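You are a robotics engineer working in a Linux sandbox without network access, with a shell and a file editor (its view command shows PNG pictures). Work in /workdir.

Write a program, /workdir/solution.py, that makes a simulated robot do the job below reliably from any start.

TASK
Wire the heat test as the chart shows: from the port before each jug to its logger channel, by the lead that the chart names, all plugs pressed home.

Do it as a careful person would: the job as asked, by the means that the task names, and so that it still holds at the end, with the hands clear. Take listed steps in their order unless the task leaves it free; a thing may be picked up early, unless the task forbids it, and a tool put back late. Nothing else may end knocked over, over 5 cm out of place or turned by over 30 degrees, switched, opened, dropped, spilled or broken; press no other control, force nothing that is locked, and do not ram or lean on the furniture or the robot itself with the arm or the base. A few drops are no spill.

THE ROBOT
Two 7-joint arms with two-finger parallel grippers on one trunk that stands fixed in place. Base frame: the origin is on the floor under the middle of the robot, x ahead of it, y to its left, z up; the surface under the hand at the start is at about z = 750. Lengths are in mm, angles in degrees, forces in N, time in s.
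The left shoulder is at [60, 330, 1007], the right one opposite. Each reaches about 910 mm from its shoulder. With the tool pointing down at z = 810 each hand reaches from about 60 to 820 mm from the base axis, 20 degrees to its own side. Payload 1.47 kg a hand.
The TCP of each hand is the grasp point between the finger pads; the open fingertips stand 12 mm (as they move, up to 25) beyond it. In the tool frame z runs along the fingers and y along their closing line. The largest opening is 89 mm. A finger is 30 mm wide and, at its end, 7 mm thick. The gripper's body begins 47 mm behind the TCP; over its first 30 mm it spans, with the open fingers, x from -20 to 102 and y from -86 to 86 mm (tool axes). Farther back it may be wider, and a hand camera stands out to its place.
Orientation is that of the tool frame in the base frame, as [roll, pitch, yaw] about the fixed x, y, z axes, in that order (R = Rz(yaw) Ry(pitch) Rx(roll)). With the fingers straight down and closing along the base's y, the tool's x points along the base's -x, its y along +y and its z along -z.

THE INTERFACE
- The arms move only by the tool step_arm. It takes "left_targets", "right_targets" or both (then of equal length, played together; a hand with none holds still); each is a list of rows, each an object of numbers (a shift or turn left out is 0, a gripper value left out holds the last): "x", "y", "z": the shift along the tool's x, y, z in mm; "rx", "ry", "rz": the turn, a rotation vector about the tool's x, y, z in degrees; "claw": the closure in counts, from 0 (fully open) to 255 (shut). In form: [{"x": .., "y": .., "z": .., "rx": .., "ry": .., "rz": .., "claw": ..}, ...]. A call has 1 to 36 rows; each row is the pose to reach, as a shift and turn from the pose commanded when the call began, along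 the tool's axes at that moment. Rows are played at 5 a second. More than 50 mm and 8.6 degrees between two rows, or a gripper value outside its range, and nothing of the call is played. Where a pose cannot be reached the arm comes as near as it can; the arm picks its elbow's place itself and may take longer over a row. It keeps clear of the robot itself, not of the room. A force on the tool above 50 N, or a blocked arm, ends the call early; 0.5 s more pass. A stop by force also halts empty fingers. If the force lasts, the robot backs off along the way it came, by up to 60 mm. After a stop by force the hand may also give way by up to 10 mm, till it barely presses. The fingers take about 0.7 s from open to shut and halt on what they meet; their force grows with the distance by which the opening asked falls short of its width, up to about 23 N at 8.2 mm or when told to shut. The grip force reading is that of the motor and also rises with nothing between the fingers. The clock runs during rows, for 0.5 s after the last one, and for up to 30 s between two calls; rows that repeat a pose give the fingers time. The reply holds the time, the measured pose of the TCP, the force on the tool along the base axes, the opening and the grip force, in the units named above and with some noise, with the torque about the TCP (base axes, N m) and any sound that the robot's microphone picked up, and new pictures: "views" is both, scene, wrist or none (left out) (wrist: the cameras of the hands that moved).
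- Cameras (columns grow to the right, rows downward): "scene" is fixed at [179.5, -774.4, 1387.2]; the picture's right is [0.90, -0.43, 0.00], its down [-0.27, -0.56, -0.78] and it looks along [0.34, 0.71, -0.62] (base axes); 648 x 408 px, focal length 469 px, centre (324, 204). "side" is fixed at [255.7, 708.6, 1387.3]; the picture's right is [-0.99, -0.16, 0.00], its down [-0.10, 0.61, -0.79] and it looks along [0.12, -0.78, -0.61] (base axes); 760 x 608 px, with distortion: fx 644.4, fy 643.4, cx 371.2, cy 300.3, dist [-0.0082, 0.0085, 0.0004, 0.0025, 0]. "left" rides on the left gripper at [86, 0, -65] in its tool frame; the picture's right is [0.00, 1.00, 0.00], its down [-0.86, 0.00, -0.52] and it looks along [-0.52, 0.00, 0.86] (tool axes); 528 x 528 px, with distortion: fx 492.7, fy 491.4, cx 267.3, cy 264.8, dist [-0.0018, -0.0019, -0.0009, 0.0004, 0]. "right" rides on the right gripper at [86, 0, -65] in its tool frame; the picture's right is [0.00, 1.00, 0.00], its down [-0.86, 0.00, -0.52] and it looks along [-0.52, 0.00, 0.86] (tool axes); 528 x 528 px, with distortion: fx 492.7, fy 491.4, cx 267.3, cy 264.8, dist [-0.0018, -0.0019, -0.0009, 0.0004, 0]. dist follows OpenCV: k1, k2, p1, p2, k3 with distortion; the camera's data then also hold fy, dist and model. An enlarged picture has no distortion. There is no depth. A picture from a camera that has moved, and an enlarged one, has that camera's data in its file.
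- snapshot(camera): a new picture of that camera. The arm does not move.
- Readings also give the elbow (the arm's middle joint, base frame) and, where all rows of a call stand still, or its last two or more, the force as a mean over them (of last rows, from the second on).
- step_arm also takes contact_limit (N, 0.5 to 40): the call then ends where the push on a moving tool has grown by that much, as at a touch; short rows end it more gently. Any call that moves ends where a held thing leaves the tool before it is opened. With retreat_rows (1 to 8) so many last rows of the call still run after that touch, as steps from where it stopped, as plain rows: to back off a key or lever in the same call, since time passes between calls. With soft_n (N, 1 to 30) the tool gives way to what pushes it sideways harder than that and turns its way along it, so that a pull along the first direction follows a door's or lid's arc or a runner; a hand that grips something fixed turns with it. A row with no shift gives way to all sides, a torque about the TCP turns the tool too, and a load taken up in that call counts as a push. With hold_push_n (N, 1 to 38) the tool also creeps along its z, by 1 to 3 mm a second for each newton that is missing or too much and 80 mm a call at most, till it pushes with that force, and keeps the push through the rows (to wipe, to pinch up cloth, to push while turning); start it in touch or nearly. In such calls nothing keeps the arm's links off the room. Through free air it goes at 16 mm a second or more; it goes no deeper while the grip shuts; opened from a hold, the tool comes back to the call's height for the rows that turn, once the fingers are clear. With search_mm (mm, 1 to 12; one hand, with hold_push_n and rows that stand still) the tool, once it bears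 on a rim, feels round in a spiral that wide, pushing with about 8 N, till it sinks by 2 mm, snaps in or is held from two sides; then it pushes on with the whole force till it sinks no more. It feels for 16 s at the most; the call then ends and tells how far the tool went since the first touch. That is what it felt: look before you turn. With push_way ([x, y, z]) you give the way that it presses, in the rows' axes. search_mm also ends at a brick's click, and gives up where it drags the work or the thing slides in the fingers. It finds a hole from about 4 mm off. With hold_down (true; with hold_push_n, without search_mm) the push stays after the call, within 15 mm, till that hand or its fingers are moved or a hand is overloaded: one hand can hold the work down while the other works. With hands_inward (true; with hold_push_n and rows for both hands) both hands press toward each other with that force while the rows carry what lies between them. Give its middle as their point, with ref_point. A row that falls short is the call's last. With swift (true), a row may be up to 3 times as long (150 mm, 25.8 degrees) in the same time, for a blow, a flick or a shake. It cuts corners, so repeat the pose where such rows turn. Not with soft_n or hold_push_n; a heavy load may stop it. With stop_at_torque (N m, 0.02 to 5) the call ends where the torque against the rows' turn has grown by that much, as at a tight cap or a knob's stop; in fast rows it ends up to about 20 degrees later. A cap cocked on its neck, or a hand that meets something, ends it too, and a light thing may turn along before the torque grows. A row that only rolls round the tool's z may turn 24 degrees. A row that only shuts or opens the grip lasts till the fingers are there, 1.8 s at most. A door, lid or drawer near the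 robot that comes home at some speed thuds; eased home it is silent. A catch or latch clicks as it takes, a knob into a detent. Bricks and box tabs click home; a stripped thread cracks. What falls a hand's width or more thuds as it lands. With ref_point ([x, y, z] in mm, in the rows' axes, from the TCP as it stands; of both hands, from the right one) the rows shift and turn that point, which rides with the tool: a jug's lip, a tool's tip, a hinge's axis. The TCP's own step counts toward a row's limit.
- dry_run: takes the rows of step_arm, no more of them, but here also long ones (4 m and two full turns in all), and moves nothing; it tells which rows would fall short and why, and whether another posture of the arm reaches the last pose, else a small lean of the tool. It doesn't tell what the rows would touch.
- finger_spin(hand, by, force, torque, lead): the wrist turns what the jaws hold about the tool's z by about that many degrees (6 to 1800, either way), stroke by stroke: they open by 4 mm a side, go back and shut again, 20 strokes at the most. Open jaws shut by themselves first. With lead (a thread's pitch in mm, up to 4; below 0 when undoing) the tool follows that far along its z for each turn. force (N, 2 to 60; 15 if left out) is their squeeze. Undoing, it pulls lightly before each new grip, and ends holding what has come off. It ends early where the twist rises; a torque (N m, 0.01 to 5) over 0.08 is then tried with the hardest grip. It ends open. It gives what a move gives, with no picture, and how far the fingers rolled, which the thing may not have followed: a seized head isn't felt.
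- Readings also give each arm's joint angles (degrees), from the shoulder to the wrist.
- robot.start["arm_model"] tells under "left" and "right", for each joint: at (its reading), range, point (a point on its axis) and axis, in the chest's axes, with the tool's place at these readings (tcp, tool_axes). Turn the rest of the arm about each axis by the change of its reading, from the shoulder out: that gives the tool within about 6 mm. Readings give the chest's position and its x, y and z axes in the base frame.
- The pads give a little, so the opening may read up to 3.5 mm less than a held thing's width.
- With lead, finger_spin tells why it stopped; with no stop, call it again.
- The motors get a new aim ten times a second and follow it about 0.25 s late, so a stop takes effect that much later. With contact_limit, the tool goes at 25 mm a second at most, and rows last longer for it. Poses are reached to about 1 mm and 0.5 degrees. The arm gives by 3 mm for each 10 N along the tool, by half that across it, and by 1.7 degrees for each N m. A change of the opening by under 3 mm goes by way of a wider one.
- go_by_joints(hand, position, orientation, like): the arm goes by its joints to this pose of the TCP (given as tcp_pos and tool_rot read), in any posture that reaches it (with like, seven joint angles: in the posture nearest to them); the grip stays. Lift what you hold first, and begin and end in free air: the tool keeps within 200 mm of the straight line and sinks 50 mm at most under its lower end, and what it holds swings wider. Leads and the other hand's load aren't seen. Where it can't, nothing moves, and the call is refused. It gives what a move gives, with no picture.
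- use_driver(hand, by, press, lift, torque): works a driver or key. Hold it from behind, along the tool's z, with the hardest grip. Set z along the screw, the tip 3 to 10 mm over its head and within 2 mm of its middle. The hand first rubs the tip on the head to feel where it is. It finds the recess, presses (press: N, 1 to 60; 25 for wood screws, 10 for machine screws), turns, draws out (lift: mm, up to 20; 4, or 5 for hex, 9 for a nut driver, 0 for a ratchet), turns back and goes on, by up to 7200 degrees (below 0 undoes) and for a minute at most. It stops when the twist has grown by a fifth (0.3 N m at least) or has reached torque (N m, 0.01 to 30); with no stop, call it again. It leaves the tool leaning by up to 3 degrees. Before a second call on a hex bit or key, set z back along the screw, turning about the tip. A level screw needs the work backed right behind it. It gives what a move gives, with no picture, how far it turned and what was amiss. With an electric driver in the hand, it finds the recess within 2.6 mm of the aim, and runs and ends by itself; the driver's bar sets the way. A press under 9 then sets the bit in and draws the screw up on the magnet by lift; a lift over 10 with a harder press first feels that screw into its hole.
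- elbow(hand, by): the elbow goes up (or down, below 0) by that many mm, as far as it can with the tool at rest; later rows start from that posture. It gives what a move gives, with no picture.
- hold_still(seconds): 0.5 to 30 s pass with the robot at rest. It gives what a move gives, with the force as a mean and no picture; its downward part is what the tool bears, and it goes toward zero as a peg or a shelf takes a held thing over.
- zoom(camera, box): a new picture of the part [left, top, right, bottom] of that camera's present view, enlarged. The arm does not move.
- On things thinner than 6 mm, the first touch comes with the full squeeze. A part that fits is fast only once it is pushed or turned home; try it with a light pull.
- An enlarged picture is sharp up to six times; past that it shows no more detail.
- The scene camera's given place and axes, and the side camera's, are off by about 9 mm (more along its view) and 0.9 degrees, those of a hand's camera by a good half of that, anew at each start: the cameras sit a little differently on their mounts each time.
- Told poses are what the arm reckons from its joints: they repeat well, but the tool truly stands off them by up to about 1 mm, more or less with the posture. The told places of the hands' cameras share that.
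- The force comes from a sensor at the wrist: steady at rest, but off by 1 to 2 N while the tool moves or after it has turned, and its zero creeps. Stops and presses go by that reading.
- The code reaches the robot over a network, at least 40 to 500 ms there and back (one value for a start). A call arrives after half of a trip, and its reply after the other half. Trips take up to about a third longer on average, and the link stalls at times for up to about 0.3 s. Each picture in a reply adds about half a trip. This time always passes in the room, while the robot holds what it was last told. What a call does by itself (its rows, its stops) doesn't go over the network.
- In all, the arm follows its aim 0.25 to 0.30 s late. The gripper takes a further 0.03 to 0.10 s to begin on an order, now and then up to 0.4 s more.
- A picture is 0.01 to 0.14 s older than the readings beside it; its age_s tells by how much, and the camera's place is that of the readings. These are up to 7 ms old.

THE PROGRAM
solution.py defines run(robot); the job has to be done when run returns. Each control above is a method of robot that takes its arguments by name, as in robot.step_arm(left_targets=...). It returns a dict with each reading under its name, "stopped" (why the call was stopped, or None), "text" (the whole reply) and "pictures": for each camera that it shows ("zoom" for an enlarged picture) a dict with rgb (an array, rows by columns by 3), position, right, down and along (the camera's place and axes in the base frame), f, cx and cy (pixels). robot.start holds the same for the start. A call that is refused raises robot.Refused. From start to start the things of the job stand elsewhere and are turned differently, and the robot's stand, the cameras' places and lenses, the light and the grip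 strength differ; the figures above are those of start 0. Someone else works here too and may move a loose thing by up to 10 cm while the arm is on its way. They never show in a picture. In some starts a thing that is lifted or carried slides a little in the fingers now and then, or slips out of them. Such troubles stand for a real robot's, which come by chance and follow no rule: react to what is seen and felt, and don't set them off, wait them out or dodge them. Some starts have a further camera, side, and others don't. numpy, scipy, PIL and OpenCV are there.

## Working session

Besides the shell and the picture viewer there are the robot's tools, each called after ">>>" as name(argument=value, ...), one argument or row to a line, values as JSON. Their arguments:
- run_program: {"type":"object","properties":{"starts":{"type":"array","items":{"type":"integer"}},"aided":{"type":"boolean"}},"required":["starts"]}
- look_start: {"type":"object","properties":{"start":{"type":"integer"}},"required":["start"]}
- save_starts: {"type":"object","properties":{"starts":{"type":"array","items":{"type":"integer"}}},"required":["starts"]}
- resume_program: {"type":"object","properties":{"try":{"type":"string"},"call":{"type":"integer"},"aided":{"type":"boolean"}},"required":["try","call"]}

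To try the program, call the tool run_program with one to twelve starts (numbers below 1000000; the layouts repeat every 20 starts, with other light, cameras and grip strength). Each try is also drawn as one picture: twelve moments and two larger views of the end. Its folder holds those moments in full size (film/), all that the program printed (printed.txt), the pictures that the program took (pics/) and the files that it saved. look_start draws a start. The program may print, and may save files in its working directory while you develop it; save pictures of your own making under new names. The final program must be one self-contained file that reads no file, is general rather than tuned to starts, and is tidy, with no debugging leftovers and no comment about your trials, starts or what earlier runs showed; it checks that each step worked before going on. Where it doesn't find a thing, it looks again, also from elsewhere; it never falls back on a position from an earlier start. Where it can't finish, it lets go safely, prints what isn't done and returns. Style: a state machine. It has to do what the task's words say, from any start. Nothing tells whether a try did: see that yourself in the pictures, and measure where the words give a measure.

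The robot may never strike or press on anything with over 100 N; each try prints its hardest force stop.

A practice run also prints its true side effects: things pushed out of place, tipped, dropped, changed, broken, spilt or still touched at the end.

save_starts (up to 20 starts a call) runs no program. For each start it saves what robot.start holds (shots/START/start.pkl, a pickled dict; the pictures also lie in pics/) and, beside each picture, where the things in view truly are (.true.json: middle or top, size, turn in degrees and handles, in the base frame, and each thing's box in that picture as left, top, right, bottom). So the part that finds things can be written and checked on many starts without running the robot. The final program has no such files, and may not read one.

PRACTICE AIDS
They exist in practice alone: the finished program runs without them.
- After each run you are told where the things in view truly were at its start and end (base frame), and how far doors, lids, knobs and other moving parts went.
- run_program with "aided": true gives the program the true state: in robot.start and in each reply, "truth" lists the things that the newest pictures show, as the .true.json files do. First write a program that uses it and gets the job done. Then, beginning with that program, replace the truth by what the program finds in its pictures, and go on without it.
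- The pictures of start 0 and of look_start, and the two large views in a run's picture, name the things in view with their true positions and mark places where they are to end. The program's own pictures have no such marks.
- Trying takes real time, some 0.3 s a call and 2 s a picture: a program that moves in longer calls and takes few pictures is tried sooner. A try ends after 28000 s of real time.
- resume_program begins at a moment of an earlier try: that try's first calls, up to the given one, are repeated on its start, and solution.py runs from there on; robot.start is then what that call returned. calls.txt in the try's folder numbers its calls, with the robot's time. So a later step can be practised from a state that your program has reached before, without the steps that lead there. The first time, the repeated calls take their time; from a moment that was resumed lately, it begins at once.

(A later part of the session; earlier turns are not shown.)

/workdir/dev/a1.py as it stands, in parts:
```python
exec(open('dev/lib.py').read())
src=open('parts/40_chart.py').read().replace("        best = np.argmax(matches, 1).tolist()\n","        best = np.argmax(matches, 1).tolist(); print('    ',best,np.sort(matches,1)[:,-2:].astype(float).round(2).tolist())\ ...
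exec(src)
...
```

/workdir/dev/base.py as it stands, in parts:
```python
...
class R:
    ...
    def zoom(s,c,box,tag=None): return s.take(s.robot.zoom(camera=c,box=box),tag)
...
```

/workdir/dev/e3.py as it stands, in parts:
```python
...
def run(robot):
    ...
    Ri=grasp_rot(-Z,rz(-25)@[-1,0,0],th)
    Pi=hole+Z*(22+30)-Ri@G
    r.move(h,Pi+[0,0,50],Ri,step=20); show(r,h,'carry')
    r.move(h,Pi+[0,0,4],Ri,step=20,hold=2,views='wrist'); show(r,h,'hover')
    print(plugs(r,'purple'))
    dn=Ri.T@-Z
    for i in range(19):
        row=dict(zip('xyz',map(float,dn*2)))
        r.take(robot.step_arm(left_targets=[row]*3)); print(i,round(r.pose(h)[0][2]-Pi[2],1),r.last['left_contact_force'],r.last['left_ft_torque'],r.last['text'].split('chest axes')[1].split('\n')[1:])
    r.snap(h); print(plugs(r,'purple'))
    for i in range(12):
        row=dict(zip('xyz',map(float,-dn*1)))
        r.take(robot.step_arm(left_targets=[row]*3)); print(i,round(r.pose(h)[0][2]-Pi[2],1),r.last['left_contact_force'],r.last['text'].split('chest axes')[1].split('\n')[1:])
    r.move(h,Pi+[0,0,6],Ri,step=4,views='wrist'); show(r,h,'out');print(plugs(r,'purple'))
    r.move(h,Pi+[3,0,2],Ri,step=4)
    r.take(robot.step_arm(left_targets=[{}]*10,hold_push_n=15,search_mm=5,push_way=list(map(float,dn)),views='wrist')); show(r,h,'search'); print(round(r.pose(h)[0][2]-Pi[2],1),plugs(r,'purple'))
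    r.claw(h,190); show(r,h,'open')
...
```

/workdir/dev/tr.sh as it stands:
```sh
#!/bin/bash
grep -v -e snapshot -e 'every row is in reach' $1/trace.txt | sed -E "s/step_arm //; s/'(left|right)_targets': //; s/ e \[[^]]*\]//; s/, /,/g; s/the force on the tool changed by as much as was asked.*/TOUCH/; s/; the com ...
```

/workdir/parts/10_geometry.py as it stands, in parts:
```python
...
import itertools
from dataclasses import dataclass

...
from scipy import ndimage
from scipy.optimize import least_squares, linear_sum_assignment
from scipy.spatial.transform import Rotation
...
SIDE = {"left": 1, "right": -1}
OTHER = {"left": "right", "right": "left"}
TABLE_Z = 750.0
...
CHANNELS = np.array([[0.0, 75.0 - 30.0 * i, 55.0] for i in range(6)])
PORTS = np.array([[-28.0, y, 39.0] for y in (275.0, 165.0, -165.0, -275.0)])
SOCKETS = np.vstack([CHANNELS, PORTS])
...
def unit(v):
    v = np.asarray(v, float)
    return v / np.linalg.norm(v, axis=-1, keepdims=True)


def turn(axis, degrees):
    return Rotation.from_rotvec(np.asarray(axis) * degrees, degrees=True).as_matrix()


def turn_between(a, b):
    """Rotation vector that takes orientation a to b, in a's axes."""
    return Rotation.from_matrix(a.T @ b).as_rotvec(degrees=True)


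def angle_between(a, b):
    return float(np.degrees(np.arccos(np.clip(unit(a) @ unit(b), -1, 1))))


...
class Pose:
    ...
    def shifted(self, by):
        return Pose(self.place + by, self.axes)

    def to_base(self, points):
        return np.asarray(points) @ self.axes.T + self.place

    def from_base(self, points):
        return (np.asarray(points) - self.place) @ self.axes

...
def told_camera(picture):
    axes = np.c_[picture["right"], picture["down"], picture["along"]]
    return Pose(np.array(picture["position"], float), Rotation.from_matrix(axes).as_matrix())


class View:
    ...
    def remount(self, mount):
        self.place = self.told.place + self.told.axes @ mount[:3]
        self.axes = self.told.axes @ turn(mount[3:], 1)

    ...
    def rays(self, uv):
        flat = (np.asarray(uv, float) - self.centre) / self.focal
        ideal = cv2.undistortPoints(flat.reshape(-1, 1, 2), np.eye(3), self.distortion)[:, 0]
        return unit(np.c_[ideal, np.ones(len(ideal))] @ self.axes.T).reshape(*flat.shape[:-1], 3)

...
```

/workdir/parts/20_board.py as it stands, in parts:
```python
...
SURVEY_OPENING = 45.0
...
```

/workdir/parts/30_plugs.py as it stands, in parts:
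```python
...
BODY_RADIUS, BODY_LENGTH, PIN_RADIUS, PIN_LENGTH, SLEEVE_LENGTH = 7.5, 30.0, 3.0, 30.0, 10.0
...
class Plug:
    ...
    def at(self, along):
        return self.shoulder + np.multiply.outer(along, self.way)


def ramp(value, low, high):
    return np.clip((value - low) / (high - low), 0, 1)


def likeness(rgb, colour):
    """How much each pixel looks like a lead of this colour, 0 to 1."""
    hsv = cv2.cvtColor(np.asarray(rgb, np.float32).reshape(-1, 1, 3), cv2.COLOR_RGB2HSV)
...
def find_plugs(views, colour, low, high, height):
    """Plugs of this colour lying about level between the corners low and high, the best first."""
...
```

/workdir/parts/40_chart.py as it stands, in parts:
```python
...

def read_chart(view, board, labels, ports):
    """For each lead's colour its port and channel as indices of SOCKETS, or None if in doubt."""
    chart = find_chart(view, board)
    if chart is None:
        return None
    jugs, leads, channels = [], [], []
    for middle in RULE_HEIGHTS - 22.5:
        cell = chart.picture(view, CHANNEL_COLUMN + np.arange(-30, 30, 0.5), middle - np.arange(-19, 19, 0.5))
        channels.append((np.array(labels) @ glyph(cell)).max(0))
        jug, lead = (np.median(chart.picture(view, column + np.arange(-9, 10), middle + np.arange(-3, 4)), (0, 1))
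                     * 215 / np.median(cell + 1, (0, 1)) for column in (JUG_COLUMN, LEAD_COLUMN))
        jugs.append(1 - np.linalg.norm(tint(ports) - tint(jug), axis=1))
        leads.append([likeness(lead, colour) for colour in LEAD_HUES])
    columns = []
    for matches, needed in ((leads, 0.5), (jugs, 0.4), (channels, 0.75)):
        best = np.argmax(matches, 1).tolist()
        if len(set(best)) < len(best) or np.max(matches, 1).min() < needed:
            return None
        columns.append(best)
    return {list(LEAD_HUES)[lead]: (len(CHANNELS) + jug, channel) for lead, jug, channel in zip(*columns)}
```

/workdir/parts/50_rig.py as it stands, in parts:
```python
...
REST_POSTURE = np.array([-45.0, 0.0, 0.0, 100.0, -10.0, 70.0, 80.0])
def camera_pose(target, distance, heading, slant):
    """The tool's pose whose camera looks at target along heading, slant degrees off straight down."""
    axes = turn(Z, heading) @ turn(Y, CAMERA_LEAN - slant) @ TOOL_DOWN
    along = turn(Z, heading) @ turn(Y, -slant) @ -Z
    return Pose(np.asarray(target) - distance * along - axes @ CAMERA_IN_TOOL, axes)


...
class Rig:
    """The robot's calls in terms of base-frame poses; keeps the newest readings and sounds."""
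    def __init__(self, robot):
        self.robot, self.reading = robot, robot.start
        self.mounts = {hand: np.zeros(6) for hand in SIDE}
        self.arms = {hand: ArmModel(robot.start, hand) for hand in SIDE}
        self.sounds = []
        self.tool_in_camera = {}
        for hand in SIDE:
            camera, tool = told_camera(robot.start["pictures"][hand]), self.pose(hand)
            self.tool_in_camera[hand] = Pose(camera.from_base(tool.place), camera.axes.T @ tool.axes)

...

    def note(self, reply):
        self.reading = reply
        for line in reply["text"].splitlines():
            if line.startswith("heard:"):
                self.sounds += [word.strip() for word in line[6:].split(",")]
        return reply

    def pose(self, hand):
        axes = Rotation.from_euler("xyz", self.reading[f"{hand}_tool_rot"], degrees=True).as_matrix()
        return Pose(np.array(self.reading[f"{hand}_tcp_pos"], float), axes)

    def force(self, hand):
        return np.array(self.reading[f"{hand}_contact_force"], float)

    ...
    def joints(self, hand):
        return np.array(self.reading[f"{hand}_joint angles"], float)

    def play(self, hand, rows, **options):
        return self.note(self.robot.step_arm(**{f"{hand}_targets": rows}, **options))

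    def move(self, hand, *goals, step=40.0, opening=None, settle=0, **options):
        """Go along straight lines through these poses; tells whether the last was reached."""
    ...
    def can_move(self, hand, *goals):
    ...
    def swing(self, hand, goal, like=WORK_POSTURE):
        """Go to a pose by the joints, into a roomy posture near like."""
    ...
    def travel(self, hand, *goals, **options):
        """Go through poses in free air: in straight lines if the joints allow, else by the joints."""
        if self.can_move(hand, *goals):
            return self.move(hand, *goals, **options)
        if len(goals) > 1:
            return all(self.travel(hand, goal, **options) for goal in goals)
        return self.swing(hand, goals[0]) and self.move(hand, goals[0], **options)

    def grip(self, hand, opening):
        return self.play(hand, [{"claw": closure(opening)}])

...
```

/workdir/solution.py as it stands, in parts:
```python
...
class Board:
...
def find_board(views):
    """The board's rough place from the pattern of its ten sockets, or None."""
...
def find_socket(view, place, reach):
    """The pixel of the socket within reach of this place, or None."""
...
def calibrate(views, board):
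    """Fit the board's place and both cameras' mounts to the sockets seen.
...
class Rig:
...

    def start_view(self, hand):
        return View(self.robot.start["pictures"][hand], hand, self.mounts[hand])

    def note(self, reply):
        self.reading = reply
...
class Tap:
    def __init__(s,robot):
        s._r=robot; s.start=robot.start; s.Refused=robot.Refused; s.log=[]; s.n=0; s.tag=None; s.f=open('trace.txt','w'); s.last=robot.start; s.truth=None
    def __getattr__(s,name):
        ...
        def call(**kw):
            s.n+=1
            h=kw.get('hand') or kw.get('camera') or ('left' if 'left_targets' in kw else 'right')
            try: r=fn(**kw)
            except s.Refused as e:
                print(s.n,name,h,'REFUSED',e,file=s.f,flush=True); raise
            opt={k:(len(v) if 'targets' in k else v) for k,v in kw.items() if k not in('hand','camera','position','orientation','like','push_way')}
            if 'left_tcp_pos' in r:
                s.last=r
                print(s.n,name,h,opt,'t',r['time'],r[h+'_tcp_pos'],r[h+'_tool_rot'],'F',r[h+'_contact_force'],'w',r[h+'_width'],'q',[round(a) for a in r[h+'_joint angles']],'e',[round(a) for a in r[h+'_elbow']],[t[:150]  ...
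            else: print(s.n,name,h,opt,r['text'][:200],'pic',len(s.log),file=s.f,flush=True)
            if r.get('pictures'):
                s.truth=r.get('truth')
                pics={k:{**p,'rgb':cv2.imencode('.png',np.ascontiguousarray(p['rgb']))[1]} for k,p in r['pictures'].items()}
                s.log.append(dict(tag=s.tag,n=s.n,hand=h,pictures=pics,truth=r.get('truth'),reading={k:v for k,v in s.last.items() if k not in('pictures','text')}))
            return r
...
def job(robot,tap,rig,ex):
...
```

```bash
cd /workdir; python3 - <<'E'
c=open('parts/40_chart.py').read()
i=c.index('    columns = []\n'); j=c.index('    return {list(LEAD')
c=c[:i]+'''    columns = [best_match(leads, 0.8), best_match(jugs, 0.55), best_match(channels, 0.88)]
    if None in columns:
        return None
'''+c[j:]
c=c.replace('def read_chart','''def best_match(matches, needed):
    """For each row another column, so that they match best; None if that is poor or not clear."""
    rows, columns = np.shape(matches)
    ranked = sorted((np.array(matches)[range(rows), choice].mean(), choice)
                    for choice in itertools.permutations(range(columns), rows))
    return ranked[-1][1] if ranked[-1][0] > max(needed, ranked[-2][0] + 0.03) else None


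def read_chart''')
open('parts/40_chart.py','w').write(c)
g=open('parts/10_geometry.py').read()
g=g.replace('from scipy.optimize import least_squares, linear_sum_assignment','from scipy.optimize import least_squares').replace('from dataclasses import dataclass','from collections import Counter\nfrom dataclasses import dataclass, replace')
open('parts/10_geometry.py','w').write(g)
p=open('parts/30_plugs.py').read()
p=p.replace('''        return self.shoulder + np.multiply.outer(along, self.way)
''','''        return self.shoulder + np.multiply.outer(along, self.way)

    def out_of(self, tool):
        """This plug, given in the tool's frame, in the base frame."""
        return replace(self, shoulder=tool.to_base(self.shoulder), way=tool.axes @ self.way)

    def within(self, tool):
        return replace(self, shoulder=tool.from_base(self.shoulder), way=self.way @ tool.axes)
''')
open('parts/30_plugs.py','w').write(p)
r=open('parts/50_rig.py').read()
r=r.replace('''    def grip(self''','''    def nudge(self, hand, shift):
        """Shift the commanded pose, keeping any push that it exerts; gives the force at rest after it."""
        rows = [dict(zip("xyz", (part * shift @ self.pose(hand).axes).tolist())) for part in (0.5, 1, 1, 1)]
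        self.play(hand, rows)
        return self.force(hand)

    def grip(self''')
open('parts/50_rig.py','w').write(r)
E
cat > parts/60_plans.py <<'E'
# ---------------------------------------------------------------- grasps and free space

OPEN, AJAR = 88.8, 23.0
FINGERTIP = np.array([0.0, 0.0, 25.0])

# Solids are boxes (low corner, high corner) grown by a radius. These stand fixed in the board's frame.
FIXTURES = ([((-2000, -2000, -100), (2000, 2000, 0), 0), ((-55, -335, 0), (160, 335, 9), 0),
             ((-44, -93, 0), (50, 93, 55), 0)]
            + [((-44, y - 21, 0), (-12, y + 21, z), 0) for _, y, z in PORTS]
            + [((75, y, 0), (75, y, 185), 54) for _, y, _ in PORTS])


def box_points(low, high, step):
    spans = [np.linspace(a, b, int(np.ceil(abs(b - a) / step)) + 1) for a, b in zip(low, high)]
    return np.stack(np.meshgrid(*spans), -1).reshape(-1, 3)


def hand_points(opening):
    """Points that fill the fingers, knuckles, palm, camera and wrist, in the tool's frame."""
    pad = opening / 2
    half = np.vstack([box_points((-15, pad, 5), (15, pad + 7.5, 25), 4),
                      box_points((-15, pad, -20), (15, pad + 13, 5), 7),
                      box_points((-18, pad, -50), (18, pad + 42, -22), 12),
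                      box_points((-22, 0, -130), (32, 60, -47), 20),
                      box_points((-62, 0, -128), (-30, 30, -86), 20),
                      box_points((78, 0, -98), (110, 22, -62), 16),
                      box_points((-45, 0, -280), (45, 45, -130), 30)])
    return np.vstack([half, half * [1, -1, 1]])


class Space:
    """What the hand has to keep clear of: the fixtures and these plugs."""

    def __init__(self, board, plugs):
        beads = [(a, BODY_RADIUS) for a in np.arange(-28, 0, 4)] + [(a, PIN_RADIUS) for a in np.arange(-39, 30, 3)]
        solids = FIXTURES + [(*[board.from_base(plug.at(along))] * 2, radius)
                             for plug in plugs for along, radius in beads]
        self.board = board
        self.low, self.high, self.radius = (np.array(column, np.float32) for column in zip(*solids))

    def room(self, pose, opening=AJAR):
        """The hand's least distance from the solids, below zero where it is inside one."""
        points = self.board.from_base(pose.to_base(hand_points(opening))).astype(np.float32)[:, None]
        gaps = np.maximum(self.low - points, points - self.high)
        return (np.linalg.norm(np.maximum(gaps, 0), axis=2) + np.minimum(gaps.max(2), 0) - self.radius).min()


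@dataclass(frozen=True)
class Grasp:
    """A way to pinch a plug. With the default place, lean and facing it can go into a socket."""
    along: float = -15.5  # where on the plug's axis the fingertips' middle is
    lean: float = 45.0    # of the hand, away from its camera
    facing: int = 1       # 1 with the camera toward the pin, -1 toward the cable
    roll: float = 0.0     # round the plug's axis
    depth: float = 7.5    # how far the fingers reach past the axis
    opening: float = AJAR

    def inserts(self):
        return (self.along, self.lean, self.facing) == (Grasp.along, Grasp.lean, Grasp.facing)

    def width(self):
        return 2 * (BODY_RADIUS if self.along < 0 else PIN_RADIUS)

    def pose(self, plug, side=Z):
        """The tool's pose, coming at the plug from this side."""
        way = self.facing * plug.way
        up = turn(plug.way, self.roll) @ unit(side - (side @ way) * way)
        axes = np.c_[way, np.cross(way, up), -up] @ turn(Y, self.lean)
        tip = plug.at(self.along) + (15 * abs(np.sin(np.radians(self.lean))) - self.depth) * up
        return Pose(tip - axes @ FINGERTIP, axes)


def upright(held, tip, heading):
    """The tool's pose, pointing along heading, that stands the held plug's tip on this point."""
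    back, normal = turn(Z, heading) @ -X, unit(np.cross(Y, held.way))
    axes = np.c_[-Z, back, np.cross(back, Z)] @ np.c_[held.way, normal, np.cross(held.way, normal)].T
    return Pose(tip - axes @ held.at(PIN_LENGTH), axes)


E
cat > parts/70_job.py <<'E'
# ---------------------------------------------------------------- the job

# Where a hand's camera looks: target in the board's frame (y toward the hand's own side), distance,
# heading (toward the other side) and slant.
BOARD_LOOKS = [((0, 40, 55), 330, 30, 58), ((0, 0, 55), 330, 40, 12), ((0, 60, 55), 380, 85, 25)]
CHART_LOOKS = [((350, 0, 170), 720, 16, 68), ((350, 0, 190), 700, 6, 58), ((350, 0, 190), 760, 24, 58)]
PLUG_LOOKS = [((-160, 280, 0), 400, 90, 0), ((-160, 430, 0), 400, 90, 0), ((-160, 100, 0), 400, 90, 0)]
CHECK_LOOK = ((-20, 140, 60), 400, 20, 50)
READY_LOOK = ((-60, 0, 0), 560, 40, 30)
TRIES_PER_LEAD = 12
PRESS_LIMIT = 30.0


class Job:
    """The state machine. Each state does one step, checks it and returns the next state."""

    def __init__(self, robot):
        self.rig = Rig(robot)
        self.hand = None          # the hand at work; the other one is parked
        self.board = None
        self.views = {}           # what the survey saw, by subject
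        self.wiring = {}          # for each lead's colour: its port and its channel
        self.lanes = {}           # for each lead's colour: its x on the table, in the board's frame
        self.seated = set()       # the sockets whose plugs are home
        self.tries = Counter()
        self.others = []          # loose plugs of other leads, as last seen
        self.colour = self.socket = self.plug = self.grasp = self.held = self.mouth = self.heading = None

    def run(self):
        state = self.survey
        while state:
            state = state()

    # ------------------------------------------------------------ helpers

    def park(self, hand):
        pose = camera_pose([370, 640 * SIDE[hand], TABLE_Z], 400, -60 * SIDE[hand], 10)
        return self.rig.swing(hand, pose, REST_POSTURE) or self.rig.travel(hand, pose)

    def look_pose(self, hand, target, distance, heading, slant):
        target = self.board.to_base(np.multiply(target, [1, SIDE[hand], 1]))
        return camera_pose(target, distance, self.board.yaw - heading * SIDE[hand], slant)

    def tour(self, hand, looks, opening=OPEN):
        """Put this hand to work and give a view from each of the looks that it reaches."""
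        if self.hand != hand:
            self.park(OTHER[hand])
            self.hand = hand
        self.rig.swing(hand, self.look_pose(hand, *looks[0]))
        for look in looks:
            if self.rig.travel(hand, self.look_pose(hand, *look), opening=opening, settle=1):
                yield self.rig.look(hand)

    def lying_plugs(self, views, colour):
        low, high = self.board.origin + [-310, -600, 0], self.board.origin + [-30, 600, 0]
        plugs = find_plugs(views, colour, low, high, self.board.origin[2] + BODY_RADIUS)
        return [plug for plug in plugs if plug.score > 0.8]

    def open_sockets(self, colour):
        return [socket for socket in self.wiring[colour] if socket not in self.seated]

    def plug_at_home(self, colour, socket):
        return Plug(colour, self.board.to_base(SOCKETS[socket]), -Z)

    def space(self):
        return Space(self.board, self.others + [self.plug_at_home(None, socket) for socket in self.seated])

    def holds(self):
        return abs(self.rig.width(self.hand) - self.grasp.width()) < 1.5

    def over_socket(self, shift):
        return upright(self.held, self.mouth + shift, self.heading)

    def levelled(self, plug):
        """The plug laid exactly flat if it is seen to lie so on the table."""
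        middle, height = plug.at(-15.0), self.board.origin[2] + BODY_RADIUS
        if abs(middle[2] - height) > 2.5 or abs(plug.way[2]) > 0.05:
            return plug
        way = unit(plug.way * [1, 1, 0])
        return replace(plug, shoulder=middle + 15 * way, way=way)

    # ------------------------------------------------------------ states

    def survey(self):
        """Find the board and calibrate the cameras on it; look at the chart and the leads on the way."""
        self.tries["survey"] += 1
        if self.tries["survey"] > 3:
            return self.finish
        views = self.views.setdefault("board", [self.rig.start_view(hand) for hand in SIDE])
        found = find_board(views)
        self.board = found or Board(np.array([380.0 + 80 * self.tries["survey"], 0, TABLE_Z + 120]), 0.0)
        self.views.update(chart=[], leads=[])
        for hand in SIDE:
            self.views["chart"] += self.tour(hand, CHART_LOOKS[:1])
            views += self.tour(hand, BOARD_LOOKS, SURVEY_OPENING)
            self.views["leads"] += self.tour(hand, PLUG_LOOKS[:1], SURVEY_OPENING)
        views += self.views["leads"]
        fit = found and calibrate(views, found)
        if not fit:
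            return self.survey
        self.board, self.rig.mounts = fit
        for view in self.views["chart"]:
            view.remount(self.rig.mounts[view.hand])
        return self.read

    def read(self):
        """Read the chart, from further places if need be, and note where each lead lies."""
        labels, ports = (find(self.views["board"], self.board) for find in (channel_labels, port_colours))
        if not labels or ports is None:
            return self.survey
        for view in itertools.chain(self.views["chart"], *(self.tour(hand, CHART_LOOKS[1:]) for hand in SIDE)):
            if wiring := read_chart(view, self.board, labels, ports):
                self.wiring = wiring
                for colour in wiring:
                    xs = [self.board.from_base(plug.at(-40.0))[0]
                          for plug in self.lying_plugs(self.views["leads"], colour)[:2]]
                    self.lanes[colour] = np.mean(xs) if xs else PLUG_LOOKS[0][0][0]
                return self.choose
        return self.survey

    def choose(self):
        """Take the open lead nearest the board next, so that it is not drawn across the others."""
        waiting = [colour for colour in self.wiring
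                   if self.open_sockets(colour) and self.tries[colour] < TRIES_PER_LEAD]
        if not waiting:
            return self.inspect
        self.colour = max(waiting, key=self.lanes.get)
        self.tries[self.colour] += 1
        return self.find

    def find(self):
        """Look for a loose plug of the lead: its port's end first, on the port's side."""
        port, channel = self.wiring[self.colour]
        port_hand = "left" if SOCKETS[port, 1] > 0 else "right"
        first = OTHER[port_hand] if port in self.seated else port_hand
        for hand in (first, OTHER[first]):
            for view in self.tour(hand, PLUG_LOOKS):
                plugs = [plug for plug in self.lying_plugs([view], self.colour) if plug.way[1] * SIDE[hand] > 0]
                if plugs:
                    self.plug, self.grasp = plugs[0], Grasp()
                    self.others = [plug for colour in self.wiring if colour != self.colour and self.open_sockets(colour)
                                   for plug in self.lying_plugs([view], colour)]
                    self.socket = self.open_sockets(self.colour)[0 if hand == port_hand else -1]
                    return self.approach
        return self.choose

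    def approach(self):
        """Look at the plug from one side and from just over it, which tells its whole pose."""
        pose, space = self.grasp.pose(self.plug), self.space()
        aside = max((pose.shifted(pose.axes @ [0, y, -100]) for y in (65, -65)),
                    key=lambda p: min(space.room(p), 30) - 0.01 * abs(p.place[0] - 380))
        if not self.rig.travel(self.hand, aside, opening=self.grasp.opening, settle=1):
            return self.back_off
        views = [self.rig.look(self.hand)]
        across = unit(np.cross(Z, self.plug.way))
        plug = fit_plug(views, self.plug, np.diag([3, 3, 0.5]), [4 * Z, across])
        if plug.score < 0.7 or not self.rig.travel(self.hand, self.grasp.pose(plug).shifted(22 * Z), settle=1):
            return self.back_off
        views.append(self.rig.look(self.hand))
        plug = fit_plug(views, plug, np.diag([1.5, 1.5, 3]), [2 * Z, 6 * across], stiffness=0.001, tail=False)
        self.plug = self.levelled(plug)
        return self.pinch if plug.score > 0.7 else self.back_off

    def pinch(self):
        """Lower the fingers round the plug till they touch, and shut them on it."""
        rig, hand, pose = self.rig, self.hand, self.grasp.pose(self.plug)
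        rig.move(hand, pose.shifted(17 * Z), pose.shifted(-2 * Z), step=2, contact_limit=3)
        spare = self.grasp.depth - 3 - (rig.pose(hand).place - pose.place)[2]
        if spare < -1.5:
            return self.back_off
        rig.grip(hand, 0)
        if rig.width(hand) > self.grasp.width() + 0.6 and spare > 1:
            # A cable beside the plug is caught with it: pinch again above that.
            rig.grip(hand, self.grasp.opening)
            rig.move(hand, rig.pose(hand).shifted(spare * Z))
            rig.grip(hand, 0)
        if not self.holds():
            return self.back_off
        held = self.plug.within(rig.pose(hand))
        self.held = replace(held, shoulder=held.shoulder * [1, 0, 1], way=unit(held.way * [1, 0, 1]))
        return self.carry

    def carry(self):
        """Lift the plug, stand it upright in front of its socket and bring it over that."""
        rig, hand, side, space = self.rig, self.hand, SIDE[self.hand], self.space()
        self.mouth = self.board.to_base(SOCKETS[self.socket])
        lifted = rig.pose(hand).shifted(50 * Z - 15 * self.plug.way)
        before = self.board.to_base([-102, SOCKETS[self.socket, 1] + 10 * side, SOCKETS[self.socket, 2] + 60])
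        for angle in (32, 42, 24, 15, 52, 5, -10):
            self.heading = self.board.yaw - angle * side
            path = [lifted, upright(self.held, before, self.board.yaw - 60 * side),
                    self.over_socket(45 * Z), self.over_socket(22 * Z)]
            home = self.over_socket(-PIN_LENGTH * Z)
            if space.room(home.shifted(6 * Z), 20) > 1 and rig.can_move(hand, *path, home):
                rig.move(hand, *path, step=25, settle=1)
                return self.align
        return self.back_off

    def align(self):
        """See how the plug sits in the fingers now, and where the socket is from here."""
        if not self.holds():
            return self.back_off
        view = self.rig.look(self.hand)
        plug, hinge = self.held.out_of(view.tool), view.tool.axes[:, 1]
        normal = np.cross(hinge, plug.way)
        kept = fit_plug([view], plug, [3 * plug.way, hinge], [normal], pivot=-22.0, tail=False)
        slid = fit_plug([view], plug, [6 * plug.way, hinge, 2 * normal], [normal, 10 * hinge], pivot=-22.0, tail=False)
        self.held = (slid if slid.score > kept.score + 0.08 else kept).within(view.tool)
        if (uv := find_socket(view, self.mouth, 4)) is not None:
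            ray = view.rays(uv)
            self.mouth = view.place + ray * ((self.mouth - view.place) @ ray)
        return self.enter

    def enter(self):
        """Feel the pin into the socket; the camera leaves doubt only along its line of sight."""
        rig, hand = self.rig, self.hand
        for offset in (0, 2.5, -2.5, 5, -5, 7.5, -7.5):
            shift = turn(Z, self.heading) @ X * offset
            rig.move(hand, self.over_socket(shift + 4 * Z), step=5, contact_limit=6)
            if rig.move(hand, self.over_socket(shift + 2 * Z), self.over_socket(shift - 7 * Z), step=1.5, contact_limit=5):
                return self.press
            if not self.holds():
                break
            rig.move(hand, rig.pose(hand).shifted(5 * Z))
        return self.back_off

    def press(self):
        """Push the plug in by steps, giving way sideways so that it cannot jam, till it snaps home."""
        rig, hand = self.rig, self.hand
        snaps, force = rig.sounds.count("snap"), rig.force(hand)
        for _ in range(16):
            force = rig.nudge(hand, 0.18 * force * [1, 1, 0] - np.clip(0.3 * (PRESS_LIMIT - force[2]), 0, 4) * Z)
            if rig.sounds.count("snap") > snaps or not self.holds():
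                break
        rig.nudge(hand, 0.18 * force)
        if rig.sounds.count("snap") > snaps:
            self.seated.add(self.socket)
        return self.release

    def release(self):
        """Let go and draw the hand back the way it points, then up."""
        rig, hand = self.rig, self.hand
        rig.grip(hand, 21)
        pose = rig.pose(hand)
        back = pose.shifted(-45 * pose.axes[:, 2])
        rig.move(hand, back, back.shifted(110 * Z), step=20)
        rig.travel(hand, self.look_pose(hand, *READY_LOOK), opening=OPEN)
        return self.choose

    def back_off(self):
        """Raise the empty hand and begin afresh."""
        rig, hand = self.rig, self.hand
        rig.grip(hand, AJAR)
        pose = rig.pose(hand)
        rig.move(hand, pose.shifted(max(0, TABLE_Z + 260 - pose.place[2]) * Z), step=20)
        return self.choose

    def inspect(self):
        for hand in (self.hand, OTHER[self.hand]):
            list(self.tour(hand, [CHECK_LOOK]))
        return self.finish

    def finish(self):
        """Park the hand and tell what is not done."""
        self.park(self.hand)
        if not self.wiring:
            print("Not done: the board was not found or the chart not read.")
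        for colour in self.wiring:
            for socket in self.open_sockets(colour):
                place = f"channel {socket + 1}" if socket < len(CHANNELS) else "its jug's port"
                print(f"Not done: the {colour} lead is not home in {place}.")


def run(robot):
    Job(robot).run()
E
python3 - <<'E'
r=open('/workdir/parts/50_rig.py').read()
r=r.replace('''    def note(''','''    def start_view(self, hand):
        return self.view(hand, self.robot.start["pictures"][hand])

    def note(''')
open('/workdir/parts/50_rig.py','w').write(r)
E
cat > dev/tap.py <<'E'


# ---- development tap: logs every call and keeps the pictures
import pickle as _pickle, time as _time, traceback as _tb
class Tap:
    def __init__(s,robot):
        s._r=robot; s.start=robot.start; s.Refused=robot.Refused; s.log=[]; s.n=0; s.tag=None; s.f=open('trace.txt','w'); s.last=robot.start; s.truth=None; s.job=None
    def __getattr__(s,name):
        fn=getattr(s._r,name)
        def call(**kw):
            s.n+=1
            h=kw.get('hand') or kw.get('camera') or ('left' if 'left_targets' in kw else 'right')
            try: r=fn(**kw)
            except s.Refused as e:
                print(s.n,name,h,'REFUSED',e,file=s.f,flush=True); raise
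            opt={k:(len(v) if 'targets' in k else v) for k,v in kw.items() if k not in('hand','camera','position','orientation','like','push_way')}
            if 'left_tcp_pos' in r:
                s.last=r
                print(s.n,name,h,opt,'t',r['time'],r[h+'_tcp_pos'],r[h+'_tool_rot'],'F',r[h+'_contact_force'],'w',r[h+'_width'],'q',[round(a) for a in r[h+'_joint angles']],'e',r[h+'_ft_torque'],[t[:200] for t in r['text'].split('chest axes')[1].split('\n')[1:]] or '',file=s.f,flush=True)
            else: print(s.n,name,h,opt,r['text'][:200].replace('\n',' '),'pic',len(s.log),file=s.f,flush=True)
            if r.get('pictures'):
                s.truth=r.get('truth')
                pics={k:{**p,'rgb':cv2.imencode('.png',np.ascontiguousarray(p['rgb']))[1]} for k,p in r['pictures'].items()}
                j=s.job; pl=lambda p:p and (p.colour,p.shoulder,p.way,p.score)
                s.log.append(dict(tag=s.tag,n=s.n,hand=h,pictures=pics,truth=r.get('truth'),reading={k:v for k,v in s.last.items() if k not in('pictures','text')},colour=j.colour,socket=j.socket,plug=pl(j.plug),held=pl(j.held),seated=set(j.seated)))
            return r
        return call
def run(robot):
    global fit_plug
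    tap=Tap(robot); job=tap.job=Job(tap)
    np.set_printoptions(precision=1,suppress=True,linewidth=170)
    def true(p):
        T=[(p.at(-5)-t['centre'],t['tilt']) for t in tap.truth or [] if t['name']==p.colour+' plug']
        return 'err %s tilt %s'%min(T,key=lambda t:np.linalg.norm(t[0])) if T else ''
    fp=fit_plug
    def fit_plug(views,plug,*a,**k):
        p=fp(views,plug,*a,**k)
        if tap.tag not in('read','find') or p.score>.7: print('     fit',p.colour,job.board.from_base(p.shoulder),'head',round(np.degrees(np.arctan2(p.way[1],p.way[0]))),'tilt',round(angle_between(p.way,-Z),1),'s',round(p.score,2),'moved',p.shoulder-plug.shoulder,true(p),file=tap.f)
        return p
    seq=[]
    def wrap(name):
        fn=getattr(job,name)
        def state(*a):
            tap.tag=name; seq.append(name if name!='find' else '\n'+job.colour); print('==',name,job.colour,job.hand,job.socket,job.grasp if name=='approach' and job.grasp!=Grasp() else '',file=tap.f,flush=True)
            r=fn(*a)
            if name=='align': print('     mouth',job.board.from_base(job.mouth)-SOCKETS[job.socket],'held',job.held.at(-25.),round(np.degrees(np.arctan2(job.held.way[2],job.held.way[0])),1),file=tap.f)
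            after(job,tap,name)
            return r
        setattr(job,name,state)
    names=list(Job.__dict__)
    for n in names[names.index('survey'):names.index('finish')+1]: wrap(n)
    try: job.run()
    except Exception: print(_tb.format_exc())
    finally:
        print(' '.join(seq).replace('approach pinch carry align enter press release choose','OK').replace('OK \n','OK; '),'| t',tap.last['time'],'calls',tap.n,'pics',len(tap.log),dict(Counter(job.rig.sounds)))
        _pickle.dump((tap.log,dict(board=job.board and (job.board.origin,job.board.yaw),mounts=job.rig.mounts,start=robot.start)),open('log.pkl','wb'))
def after(job,tap,name): pass
E
cat > dev/x_zoom.py <<'E'
def after(job,tap,name):
    if name=='align': tap.tag='zoom'; tap.zoom(camera=job.hand,box=[140,180,400,440])
E
cat parts/*.py dev/tap.py dev/x_zoom.py > solution.py; python3 -c "import solution"
```

```text
(no output)
```

>>> run_program(
  starts=[9,14,5,12],
  aided=true,
)

```text
start 9: the program ran to its end; ended at 415 s after 300 calls; force stops 0; side effects: none; picture: runs/009_start9/film.png
truly, at the start (base frame, mm): yellow lead middle [242.0, 76.0, 753.0]; yellow plug middle [240.0, 361.0, 757.0], turned 0.0 degrees; yellow plug middle [239.0, -209.0, 757.0], turned 179.0 degrees; white lead middle [272.0, -23.0, 753.0]; white plug middle [276.0, 262.0, 757.0], turned -1.0 degrees; white plug middle [263.0, -308.0, 757.0], turned 178.0 degrees; orange lead middle [316.0, 43.0, 753.0]; orange plug middle [311.0, 328.0, 757.0], turned 1.0 degrees; orange plug middle [316.0, -242.0, 757.0], turned 180.0 degrees; purple lead middle [381.0, 85.0, 753.0]; purple plug middle [380.0, 370.0, 757.0], turned 0.0 degrees; purple plug middle [378.0, -200.0, 757.0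], turned 179.0 degrees
truly, at the end (base frame, mm): yellow lead middle [438.0, 166.0, 824.0]; yellow plug middle [439.0, 305.0, 793.0], turned -24.0 degrees; yellow plug middle [467.0, 75.0, 809.0], turned -175.0 degrees; white lead middle [435.0, 65.0, 820.0]; white plug middle [439.0, 195.0, 794.0], turned -24.0 degrees; white plug middle [467.0, -15.0, 809.0], turned -176.0 degrees; orange lead middle [436.0, 4.0, 824.0]; orange plug middle [467.0, 105.0, 810.0], turned -4.0 degrees; orange plug middle [439.0, -135.0, 793.0], turned -157.0 degrees; purple lead middle [463.0, -99.0, 827.0]; purple plug middle [467.0, 15.0, 810.0], turned -6.0 degrees; purple plug middle [439.0, -245.0, 793.0], turned -158.0 degrees; brass guide bush middle [540.0, 710.0, 763.0], turned -90.0 degrees; grey spacer middle [520.0, 840.0, 772.0], turned -90.0 degrees; brass guide bush middle [600.0, 710.0, 763.0], turned -90.0 degrees; grey spacer middle [595.0, 840.0, 772.0], turned -90.0 degrees
survey read choose 
purple OK; purple OK; orange OK; orange OK; white OK; white OK; yellow OK; yellow OK inspect finish | t 414.6 calls 300 pics 52 {'rip': 4, 'snap': 8}

start 14: the program ran to its end; ended at 976 s after 619 calls; force stops 2, the hardest at 50 N; side effects: none; picture: runs/009_start14/film.png
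truly, at the start (base frame, mm): yellow lead middle [392.0, 64.0, 753.0]; yellow plug middle [389.0, 348.0, 757.0], turned 1.0 degrees; yellow plug middle [391.0, -221.0, 757.0], turned 180.0 degrees; white lead middle [436.0, -59.0, 753.0]; white plug middle [429.0, 226.0, 757.0], turned 2.0 degrees; white plug middle [439.0, -344.0, 757.0], turned -180.0 degrees; orange lead middle [474.0, 40.0, 753.0]; orange plug middle [477.0, 325.0, 757.0], turned 0.0 degrees; orange plug middle [467.0, -245.0, 757.0], turned 178.0 degrees; purple lead middle [537.0, -70.0, 753.0]; purple plug middle [536.0, 215.0, 757.0], turned 0.0 degrees; purple plug middle [533.0, -355.0, 757.0], turned 179.0 degrees
truly, at the end (base frame, mm): yellow lead middle [588.0, 116.0, 825.0]; yellow plug middle [589.0, 255.0, 793.0], turned -23.0 degrees; yellow plug middle [617.0, 25.0, 810.0], turned -176.0 degrees; white lead middle [582.0, 14.0, 820.0]; white plug middle [589.0, 145.0, 793.0], turned -23.0 degrees; white plug middle [617.0, -65.0, 810.0], turned 171.0 degrees; orange lead middle [565.0, -51.0, 819.0]; orange plug middle [617.0, 55.0, 809.0], turned -23.0 degrees; orange plug middle [467.0, -246.0, 758.0], turned -175.0 degrees; purple lead middle [649.0, -172.0, 838.0]; purple plug middle [617.0, -35.0, 809.0], turned -74.0 degrees; purple plug middle [581.0, -382.0, 758.0], turned -64.0 degrees; brass guide bush middle [690.0, 660.0, 763.0], turned -90.0 degrees
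Not done: the orange lead is not home in its jug's port.
Not done: the purple lead is not home in its jug's port.
survey read choose 
purple approach pinch carry align enter back_off choose 
purple approach back_off choose 
purple approach back_off choose 
purple approach back_off choose 
purple approach back_off choose 
purple approach back_off choose 
purple approach back_off choose 
purple approach back_off choose 
purple approach back_off choose 
purple OK; purple approach back_off choose 
purple approach back_off choose 
orange OK; orange choose 
orange choose 
orange choose 
orange choose 
orange choose 
orange choose 
orange choose 
orange choose 
orange choose 
orange choose 
orange choose 
white OK; white OK; yellow OK; yellow OK inspect finish | t 975.7 calls 619 pics 129 {'rip': 3, 'snap': 6}

start 5: the program ran to its end; ended at 467 s after 301 calls; force stops 0; side effects: none; picture: runs/009_start5/film.png
truly, at the start (base frame, mm): yellow lead middle [322.0, 109.0, 753.0]; yellow plug middle [381.0, 387.0, 757.0], turned -11.0 degrees; yellow plug middle [259.0, -169.0, 757.0], turned 172.0 degrees; white lead middle [285.0, -11.0, 753.0]; white plug middle [271.0, 272.0, 757.0], turned 3.0 degrees; white plug middle [291.0, -293.0, 757.0], turned 175.0 degrees; orange lead middle [336.0, 7.0, 753.0]; orange plug middle [324.0, 289.0, 757.0], turned 5.0 degrees; orange plug middle [331.0, -278.0, 757.0], turned 180.0 degrees; purple lead middle [384.0, -15.0, 753.0]; purple plug middle [375.0, 270.0, 757.0], turned 2.0 degrees; purple plug middle [388.0, -300.0, 757.0], turned -179.0 degrees; wiring chart middle [821.0, 76.0, 926.0], turned -97.0 degrees
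truly, at the end (base frame, mm): yellow lead middle [462.0, 113.0, 827.0]; yellow plug middle [439.0, 255.0, 793.0], turned -23.0 degrees; yellow plug middle [467.0, 25.0, 809.0], turned 168.0 degrees; white lead middle [431.0, 12.0, 820.0]; white plug middle [439.0, 145.0, 793.0], turned -23.0 degrees; white plug middle [467.0, -65.0, 809.0], turned -174.0 degrees; orange lead middle [448.0, -36.0, 829.0]; orange plug middle [467.0, 55.0, 809.0], turned 11.0 degrees; orange plug middle [439.0, -185.0, 793.0], turned -157.0 degrees; purple lead middle [508.0, -141.0, 821.0]; purple plug middle [467.0, -35.0, 810.0], turned -6.0 degrees; purple plug middle [439.0, -295.0, 794.0], turned -159.0 degrees; brass guide bush middle [540.0, 660.0, 763.0], turned -90.0 degrees; grey spacer middle [520.0, 790.0, 772.0], turned -90.0 degrees; brass guide bush middle [600.0, 660.0, 763.0], turned -90.0 degrees; grey spacer middle [595.0, 790.0, 772.0], turned -90.0 degrees
survey read choose 
purple OK; purple OK; orange OK; orange OK; yellow OK; yellow OK; white OK; white OK inspect finish | t 466.9 calls 301 pics 52 {'rip': 4, 'snap': 8}

start 12: the program ran to its end; ended at 522 s after 338 calls; force stops 0; side effects: none; picture: runs/009_start12/film.png
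truly, at the start (base frame, mm): yellow lead middle [323.0, 199.0, 753.0]; yellow plug middle [313.0, 483.0, 757.0], turned -179.0 degrees; yellow plug middle [326.0, -85.0, 758.0], turned -15.0 degrees; white lead middle [332.0, 55.0, 753.0]; white plug middle [333.0, 338.0, 757.0], turned 0.0 degrees; white plug middle [326.0, -229.0, 757.0], turned 177.0 degrees; orange lead middle [405.0, 173.0, 754.0]; orange plug middle [435.0, 456.0, 757.0], turned -8.0 degrees; orange plug middle [371.0, -110.0, 757.0], turned 174.0 degrees; purple lead middle [398.0, 113.0, 753.0]; purple plug middle [378.0, 396.0, 757.0], turned 3.0 degrees; purple plug middle [418.0, -171.0, 757.0], turned -176.0 degrees
truly, at the end (base frame, mm): yellow lead middle [495.0, 213.0, 827.0]; yellow plug middle [489.0, 355.0, 794.0], turned -29.0 degrees; yellow plug middle [517.0, 125.0, 810.0], turned 167.0 degrees; white lead middle [465.0, 110.0, 808.0]; white plug middle [489.0, 245.0, 793.0], turned -22.0 degrees; white plug middle [517.0, 35.0, 809.0], turned -167.0 degrees; orange lead middle [468.0, 46.0, 813.0]; orange plug middle [517.0, 155.0, 810.0], turned 13.0 degrees; orange plug middle [489.0, -85.0, 793.0], turned -176.0 degrees; purple lead middle [472.0, -47.0, 808.0]; purple plug middle [517.0, 65.0, 809.0], turned -114.0 degrees; purple plug middle [489.0, -195.0, 793.0], turned -31.0 degrees; brass guide bush middle [590.0, 760.0, 763.0], turned -90.0 degrees; brass guide bush middle [650.0, 760.0, 763.0], turned -90.0 degrees
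survey survey read choose 
orange OK; orange OK; purple OK; purple OK; white OK; white OK; yellow OK; yellow OK inspect finish | t 521.8 calls 338 pics 60 {'rip': 4, 'snap': 8}
```

```bash
cd /workdir; dev/tr.sh runs/009_start14 230 | sed -n '/== find/,$p' | sed -E 's/ q \[[^]]*\]//' | head -75
```

```text
== find purple right None 
35 go_by_joints right {} t 60.9 [457.4,-259.2,1048.7] [-179.7,-31.4,-90.0] F [0.1,-1.0,-0.1] w 45.2 
37 right {2} t 62.7 [458.6,-259.3,1047.7] [179.8,-30.9,-89.7] F [0.1,-0.9,-0.4] w 88.4 
     fit purple [ -84.1 -340.9    7.3] head -92 tilt 89.8 s 0.96 moved [-1.2 -0.1 -0.2] err [ 1.2  0.3 -1.3] tilt 90
     fit purple [ -84.1 -340.6    7.6] head -92 tilt 89.1 s 0.96 moved [ -1.8 -12.1   0.1] err [ 1.1  0.6 -0.8] tilt 90
     fit white [-178.4 -328.8    7.2] head -90 tilt 88.8 s 1.08 moved [ 0.5 -0.2 -0.3] err [ 0.6  1.2 -1.2] tilt 90
     fit white [-178.  -299.     7.6] head 85 tilt 89.9 s 0.88 moved [ 2.8 -0.5  0.1] err [ 0.5 20.9 -1. ] tilt 90
     fit white [-225.3 -177.3    8. ] head 94 tilt 91.2 s 0.94 moved [-1.5  1.4  0.5] err [-46.3 142.6  -0.6] tilt 90
     fit white [ -42.9 -297.2    6.9] head 71 tilt 89.1 s 0.71 moved [ 0.8  0.6 -0.6] err [134.4  23.4  -1.6] tilt 90
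     fit orange [-150.2 -231.     7.3] head -91 tilt 88.5 s 0.76 moved [ 2.4 -0.4 -0.2] err [ 0.6  0.  -1.1] tilt 90
== approach purple right 9 
40 right {7} t 66.8 [471.9,-253.5,847.7] [179.9,-44.9,-92.0] F [0.2,-0.8,-0.2] w 23.1 
     fit purple [ -83.3 -342.     7.3] head -90 tilt 89.8 s 1.01 moved [ 0.8 -1.1 -0. ] err [ 1.8 -0.8 -1.3] tilt 90
43 right {4} t 69.8 [534.8,-328.6,798.7] [179.7,-44.8,-90.2] F [0.2,-0.7,-0.4] w 22.8 
     fit purple [ -83.6 -341.5    8.7] head -91 tilt 91.2 s 1.01 moved [-0.4  0.5  1.4] err [ 1.5 -0.3  0. ] tilt 90
== pinch purple right 9 
45 right {13,'contact_limit': 3} t 74.3 [535.0,-326.3,777.7] [-179.8,-45.0,-90.9] F [-0.3,-0.1,0.6] w 23.1 ["stopped in row 13 (right hand): TOUCH
46 right {1} t 75.7 [535.0,-326.2,777.9] [-179.8,-45.0,-90.9] F [-0.3,-0.1,0.7] w 15.1 
== carry purple right 9 
48 right {22} t 81.5 [572.6,-305.5,873.0] [179.9,45.0,-147.9] F [0.6,0.8,-0.6] w 15.1 
== align purple right 9 
     fit purple [ -24.9 -276.4   89.7] head -58 tilt 1.1 s 0.88 moved [ 0.4 -0.6 -0.3] err [ 1.9  1.  -0.9] tilt 3
     fit purple [ -24.6 -276.3   89.6] head -128 tilt 2.7 s 0.9 moved [ 0.7 -0.5 -0.4] err [ 2.5  1.3 -1. ] tilt 3
     mouth [ 0.6 -0.2  0.8] held [-8.2 -0.2 21.6] 45.0
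50 zoom right {'box': [140,180,400,440]} 2.02 times; it has an f,cx and cy of its own pic 12
== enter purple right 9 
51 right {4,'contact_limit': 6} t 84.7 [571.8,-304.7,856.8] [178.3,44.9,-149.1] F [-0.1,0.1,-0.1] w 15.1 
52 right {8,'contact_limit': 5} t 87.1 [573.7,-304.8,851.4] [178.3,44.9,-149.0] F [-0.3,0.2,-0.1] w 14.8 ["stopped in row 7 (right hand): TOUCH
53 right {1} t 88.3 [573.6,-305.2,856.1] [178.4,44.9,-149.0] F [-0.1,-0.2,-0.1] w 14.8 
54 right {1,'contact_limit': 6} t 89.6 [574.5,-304.3,856.9] [177.7,45.1,-149.5] F [0.0,-0.1,-0.3] w 14.8 
55 right {8,'contact_limit': 5} t 91.9 [574.8,-303.4,851.4] [178.3,44.8,-149.0] F [-0.3,0.2,0.2] w 14.8 ["stopped in row 7 (right hand): TOUCH
56 right {1} t 93.2 [575.0,-303.5,856.2] [178.4,44.9,-149.0] F [-0.1,-0.1,-0.1] w 14.8 
57 right {2,'contact_limit': 6} t 94.5 [570.4,-306.0,857.1] [177.7,45.0,-149.5] F [0.0,0.1,-0.3] w 14.8 
58 right {8,'contact_limit': 5} t 97.2 [570.5,-306.3,850.1] [178.6,45.4,-148.8] F [-0.1,-0.1,-0.1] w 14.8 ["stopped in row 8 (right hand): TOUCH
59 right {1} t 98.4 [570.1,-306.2,855.1] [178.5,45.4,-148.8] F [-0.2,-0.2,-0.1] w 14.8 
60 right {2,'contact_limit': 6} t 99.7 [577.8,-303.0,856.7] [178.2,45.0,-149.0] F [0.1,0.3,-0.2] w 14.8 
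61 right {8,'contact_limit': 5} t 102.1 [577.0,-302.1,852.5] [178.0,44.7,-149.4] F [0.0,-0.6,0.7] w 14.8 ["stopped in row 7 (right hand): TOUCH
62 right {1} t 103.2 [576.7,-302.0,856.9] [178.0,44.7,-149.4] F [0.1,-0.4,-0.1] w 14.8 
63 right {3,'contact_limit': 6} t 104.8 [568.7,-307.6,857.0] [178.3,45.1,-149.2] F [0.0,0.3,-0.3] w 14.8 
64 right {8,'contact_limit': 5} t 107.2 [568.8,-307.7,852.1] [178.3,45.1,-149.1] F [0.0,0.0,0.9] w 14.8 ["stopped in row 7 (right hand): TOUCH
65 right {1} t 108.3 [568.7,-307.8,856.2] [178.0,44.7,-149.4] F [-0.1,-0.1,-0.2] w 14.8 
66 right {3,'contact_limit': 6} t 109.9 [579.0,-301.5,857.3] [178.2,45.1,-148.8] F [0.1,0.1,-0.1] w 14.8 
67 right {8,'contact_limit': 5} t 112.2 [579.2,-300.2,852.2] [178.3,45.1,-149.2] F [0.1,0.2,0.7] w 14.8 ["stopped in row 7 (right hand): TOUCH
68 right {1} t 113.4 [579.3,-300.8,856.6] [178.3,45.1,-149.2] F [0.0,-0.1,-0.2] w 14.8 
69 right {4,'contact_limit': 6} t 115.1 [565.7,-308.9,856.8] [177.4,44.8,-149.8] F [-0.1,0.0,-0.2] w 14.8 
70 right {8,'contact_limit': 5} t 117.5 [567.1,-309.1,852.3] [178.4,45.1,-149.1] F [-0.3,0.0,0.9] w 14.8 ["stopped in row 7 (right hand): TOUCH
71 right {1} t 118.7 [566.8,-309.0,856.9] [178.4,45.1,-149.1] F [0.2,-0.2,0.0] w 14.8 
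== back_off purple right 9 
72 right {1} t 120.1 [567.0,-309.2,857.0] [178.4,45.1,-148.6] F [-0.2,0.0,0.2] w 22.8 
73 right {8} t 122.7 [566.5,-309.5,1010.0] [178.5,45.0,-148.8] F [0.2,-0.3,0.5] w 22.8 
== choose purple right 9 
== find purple right 9 
74 go_by_joints right {} t 125.5 [458.0,-258.5,1048.8] [179.9,-31.4,-89.5] F [-0.4,-1.0,0.3] w 22.8 
76 right {2} t 127.8 [457.5,-259.9,1048.1] [-179.9,-31.0,-90.1] F [-0.5,-0.8,0.5] w 88.4 
     fit purple [ -43.4 -360.6    6.9] head -134 tilt 89.3 s 0.81 moved [ 3.  -1.  -0.6] err [ 0.1  0.3 -4.6] tilt 77
     fit white [-178.5 -328.8    7.3] head -89 tilt 89.0 s 1.09 moved [ 0.4 -0.3 -0.2] err [ 0.5  1.1 -1.1] tilt 90
     fit white [-177.9 -299.1    7.9] head 84 tilt 90.4 s 0.88 moved [-1.8 -0.3  0.4] err [ 0.5 20.9 -0.7] tilt 90
     fit white [-225.4 -177.1    7.8] head 94 tilt 91.2 s 0.99 moved [3.7 1.5 0.3] err [-46.4 142.7  -0.8] tilt 90
     fit white [ -44.  -297.     7.4] head 72 tilt 89.4 s 0.74 moved [-0.3  0.8 -0.1] err [133.4  23.6  -1.1] tilt 90
     fit white [ -50.8 -311.9    7.1] head 113 tilt 88.4 s 0.77 moved [ 1.5  1.  -0.4] err [130.1   8.8  -1.3] tilt 90
     fit orange [-150.4 -231.1    7.2] head -91 tilt 88.7 s 0.76 moved [ 2.2 -0.5 -0.3] err [ 0.5 -0.1 -1.2] tilt 90
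== approach purple right 9 
78 dry_run right {4} right hand would fall short: row 4 (row 4: the arm is stretched; short by 50.0 mm and 7.0 degrees; no clear posture reaches the last pose from here; it does with the tool turned by [-15.0,-16.0,21.0 pic 14
== back_off purple right 9 
79 right {1} t 131.5 [457.5,-259.9,1048.2] [-179.9,-31.0,-90.1] F [-0.3,-0.7,0.4] w 23.1 
80 right {1} t 132.6 [457.5,-259.9,1048.2] [-179.9,-31.0,-90.1] F [-0.4,-0.6,0.3] w 23.1 
== choose purple right 9 
== find purple right 9 
81 go_by_joints right {} t 133.8 [457.6,-258.8,1048.0] [-179.9,-31.0,-90.1] F [-0.4,-0.9,0.2] w 23.1 
83 right {2} t 136.2 [458.5,-259.5,1048.1] [-179.9,-31.5,-89.6] F [-0.5,-0.7,0.3] w 88.7 
     fit purple [ -43.7 -360.7    6.7] head -133 tilt 88.7 s 0.83 moved [ 2.7 -1.2 -0.8] err [-0.2  0.2 -4.7] tilt 77
     fit white [-178.7 -329.     7.2] head -90 tilt 89.4 s 1.09 moved [ 0.1 -0.5 -0.3] err [ 0.3  0.9 -1.3] tilt 90
     fit white [-178.3 -298.8    7.5] head 84 tilt 90.5 s 0.9 moved [-2.2  0.  -0. ] err [ 0.1 21.2 -1.1] tilt 90
     fit white [-225.5 -177.4    8.1] head 93 tilt 92.0 s 1.0 moved [3.5 1.2 0.6] err [-46.6 142.4  -0.6] tilt 90
     fit white [ -43.7 -297.1    7.2] head 71 tilt 89.0 s 0.72 moved [-0.1  0.7 -0.3] err [133.6  23.4  -1.2] tilt 90
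```

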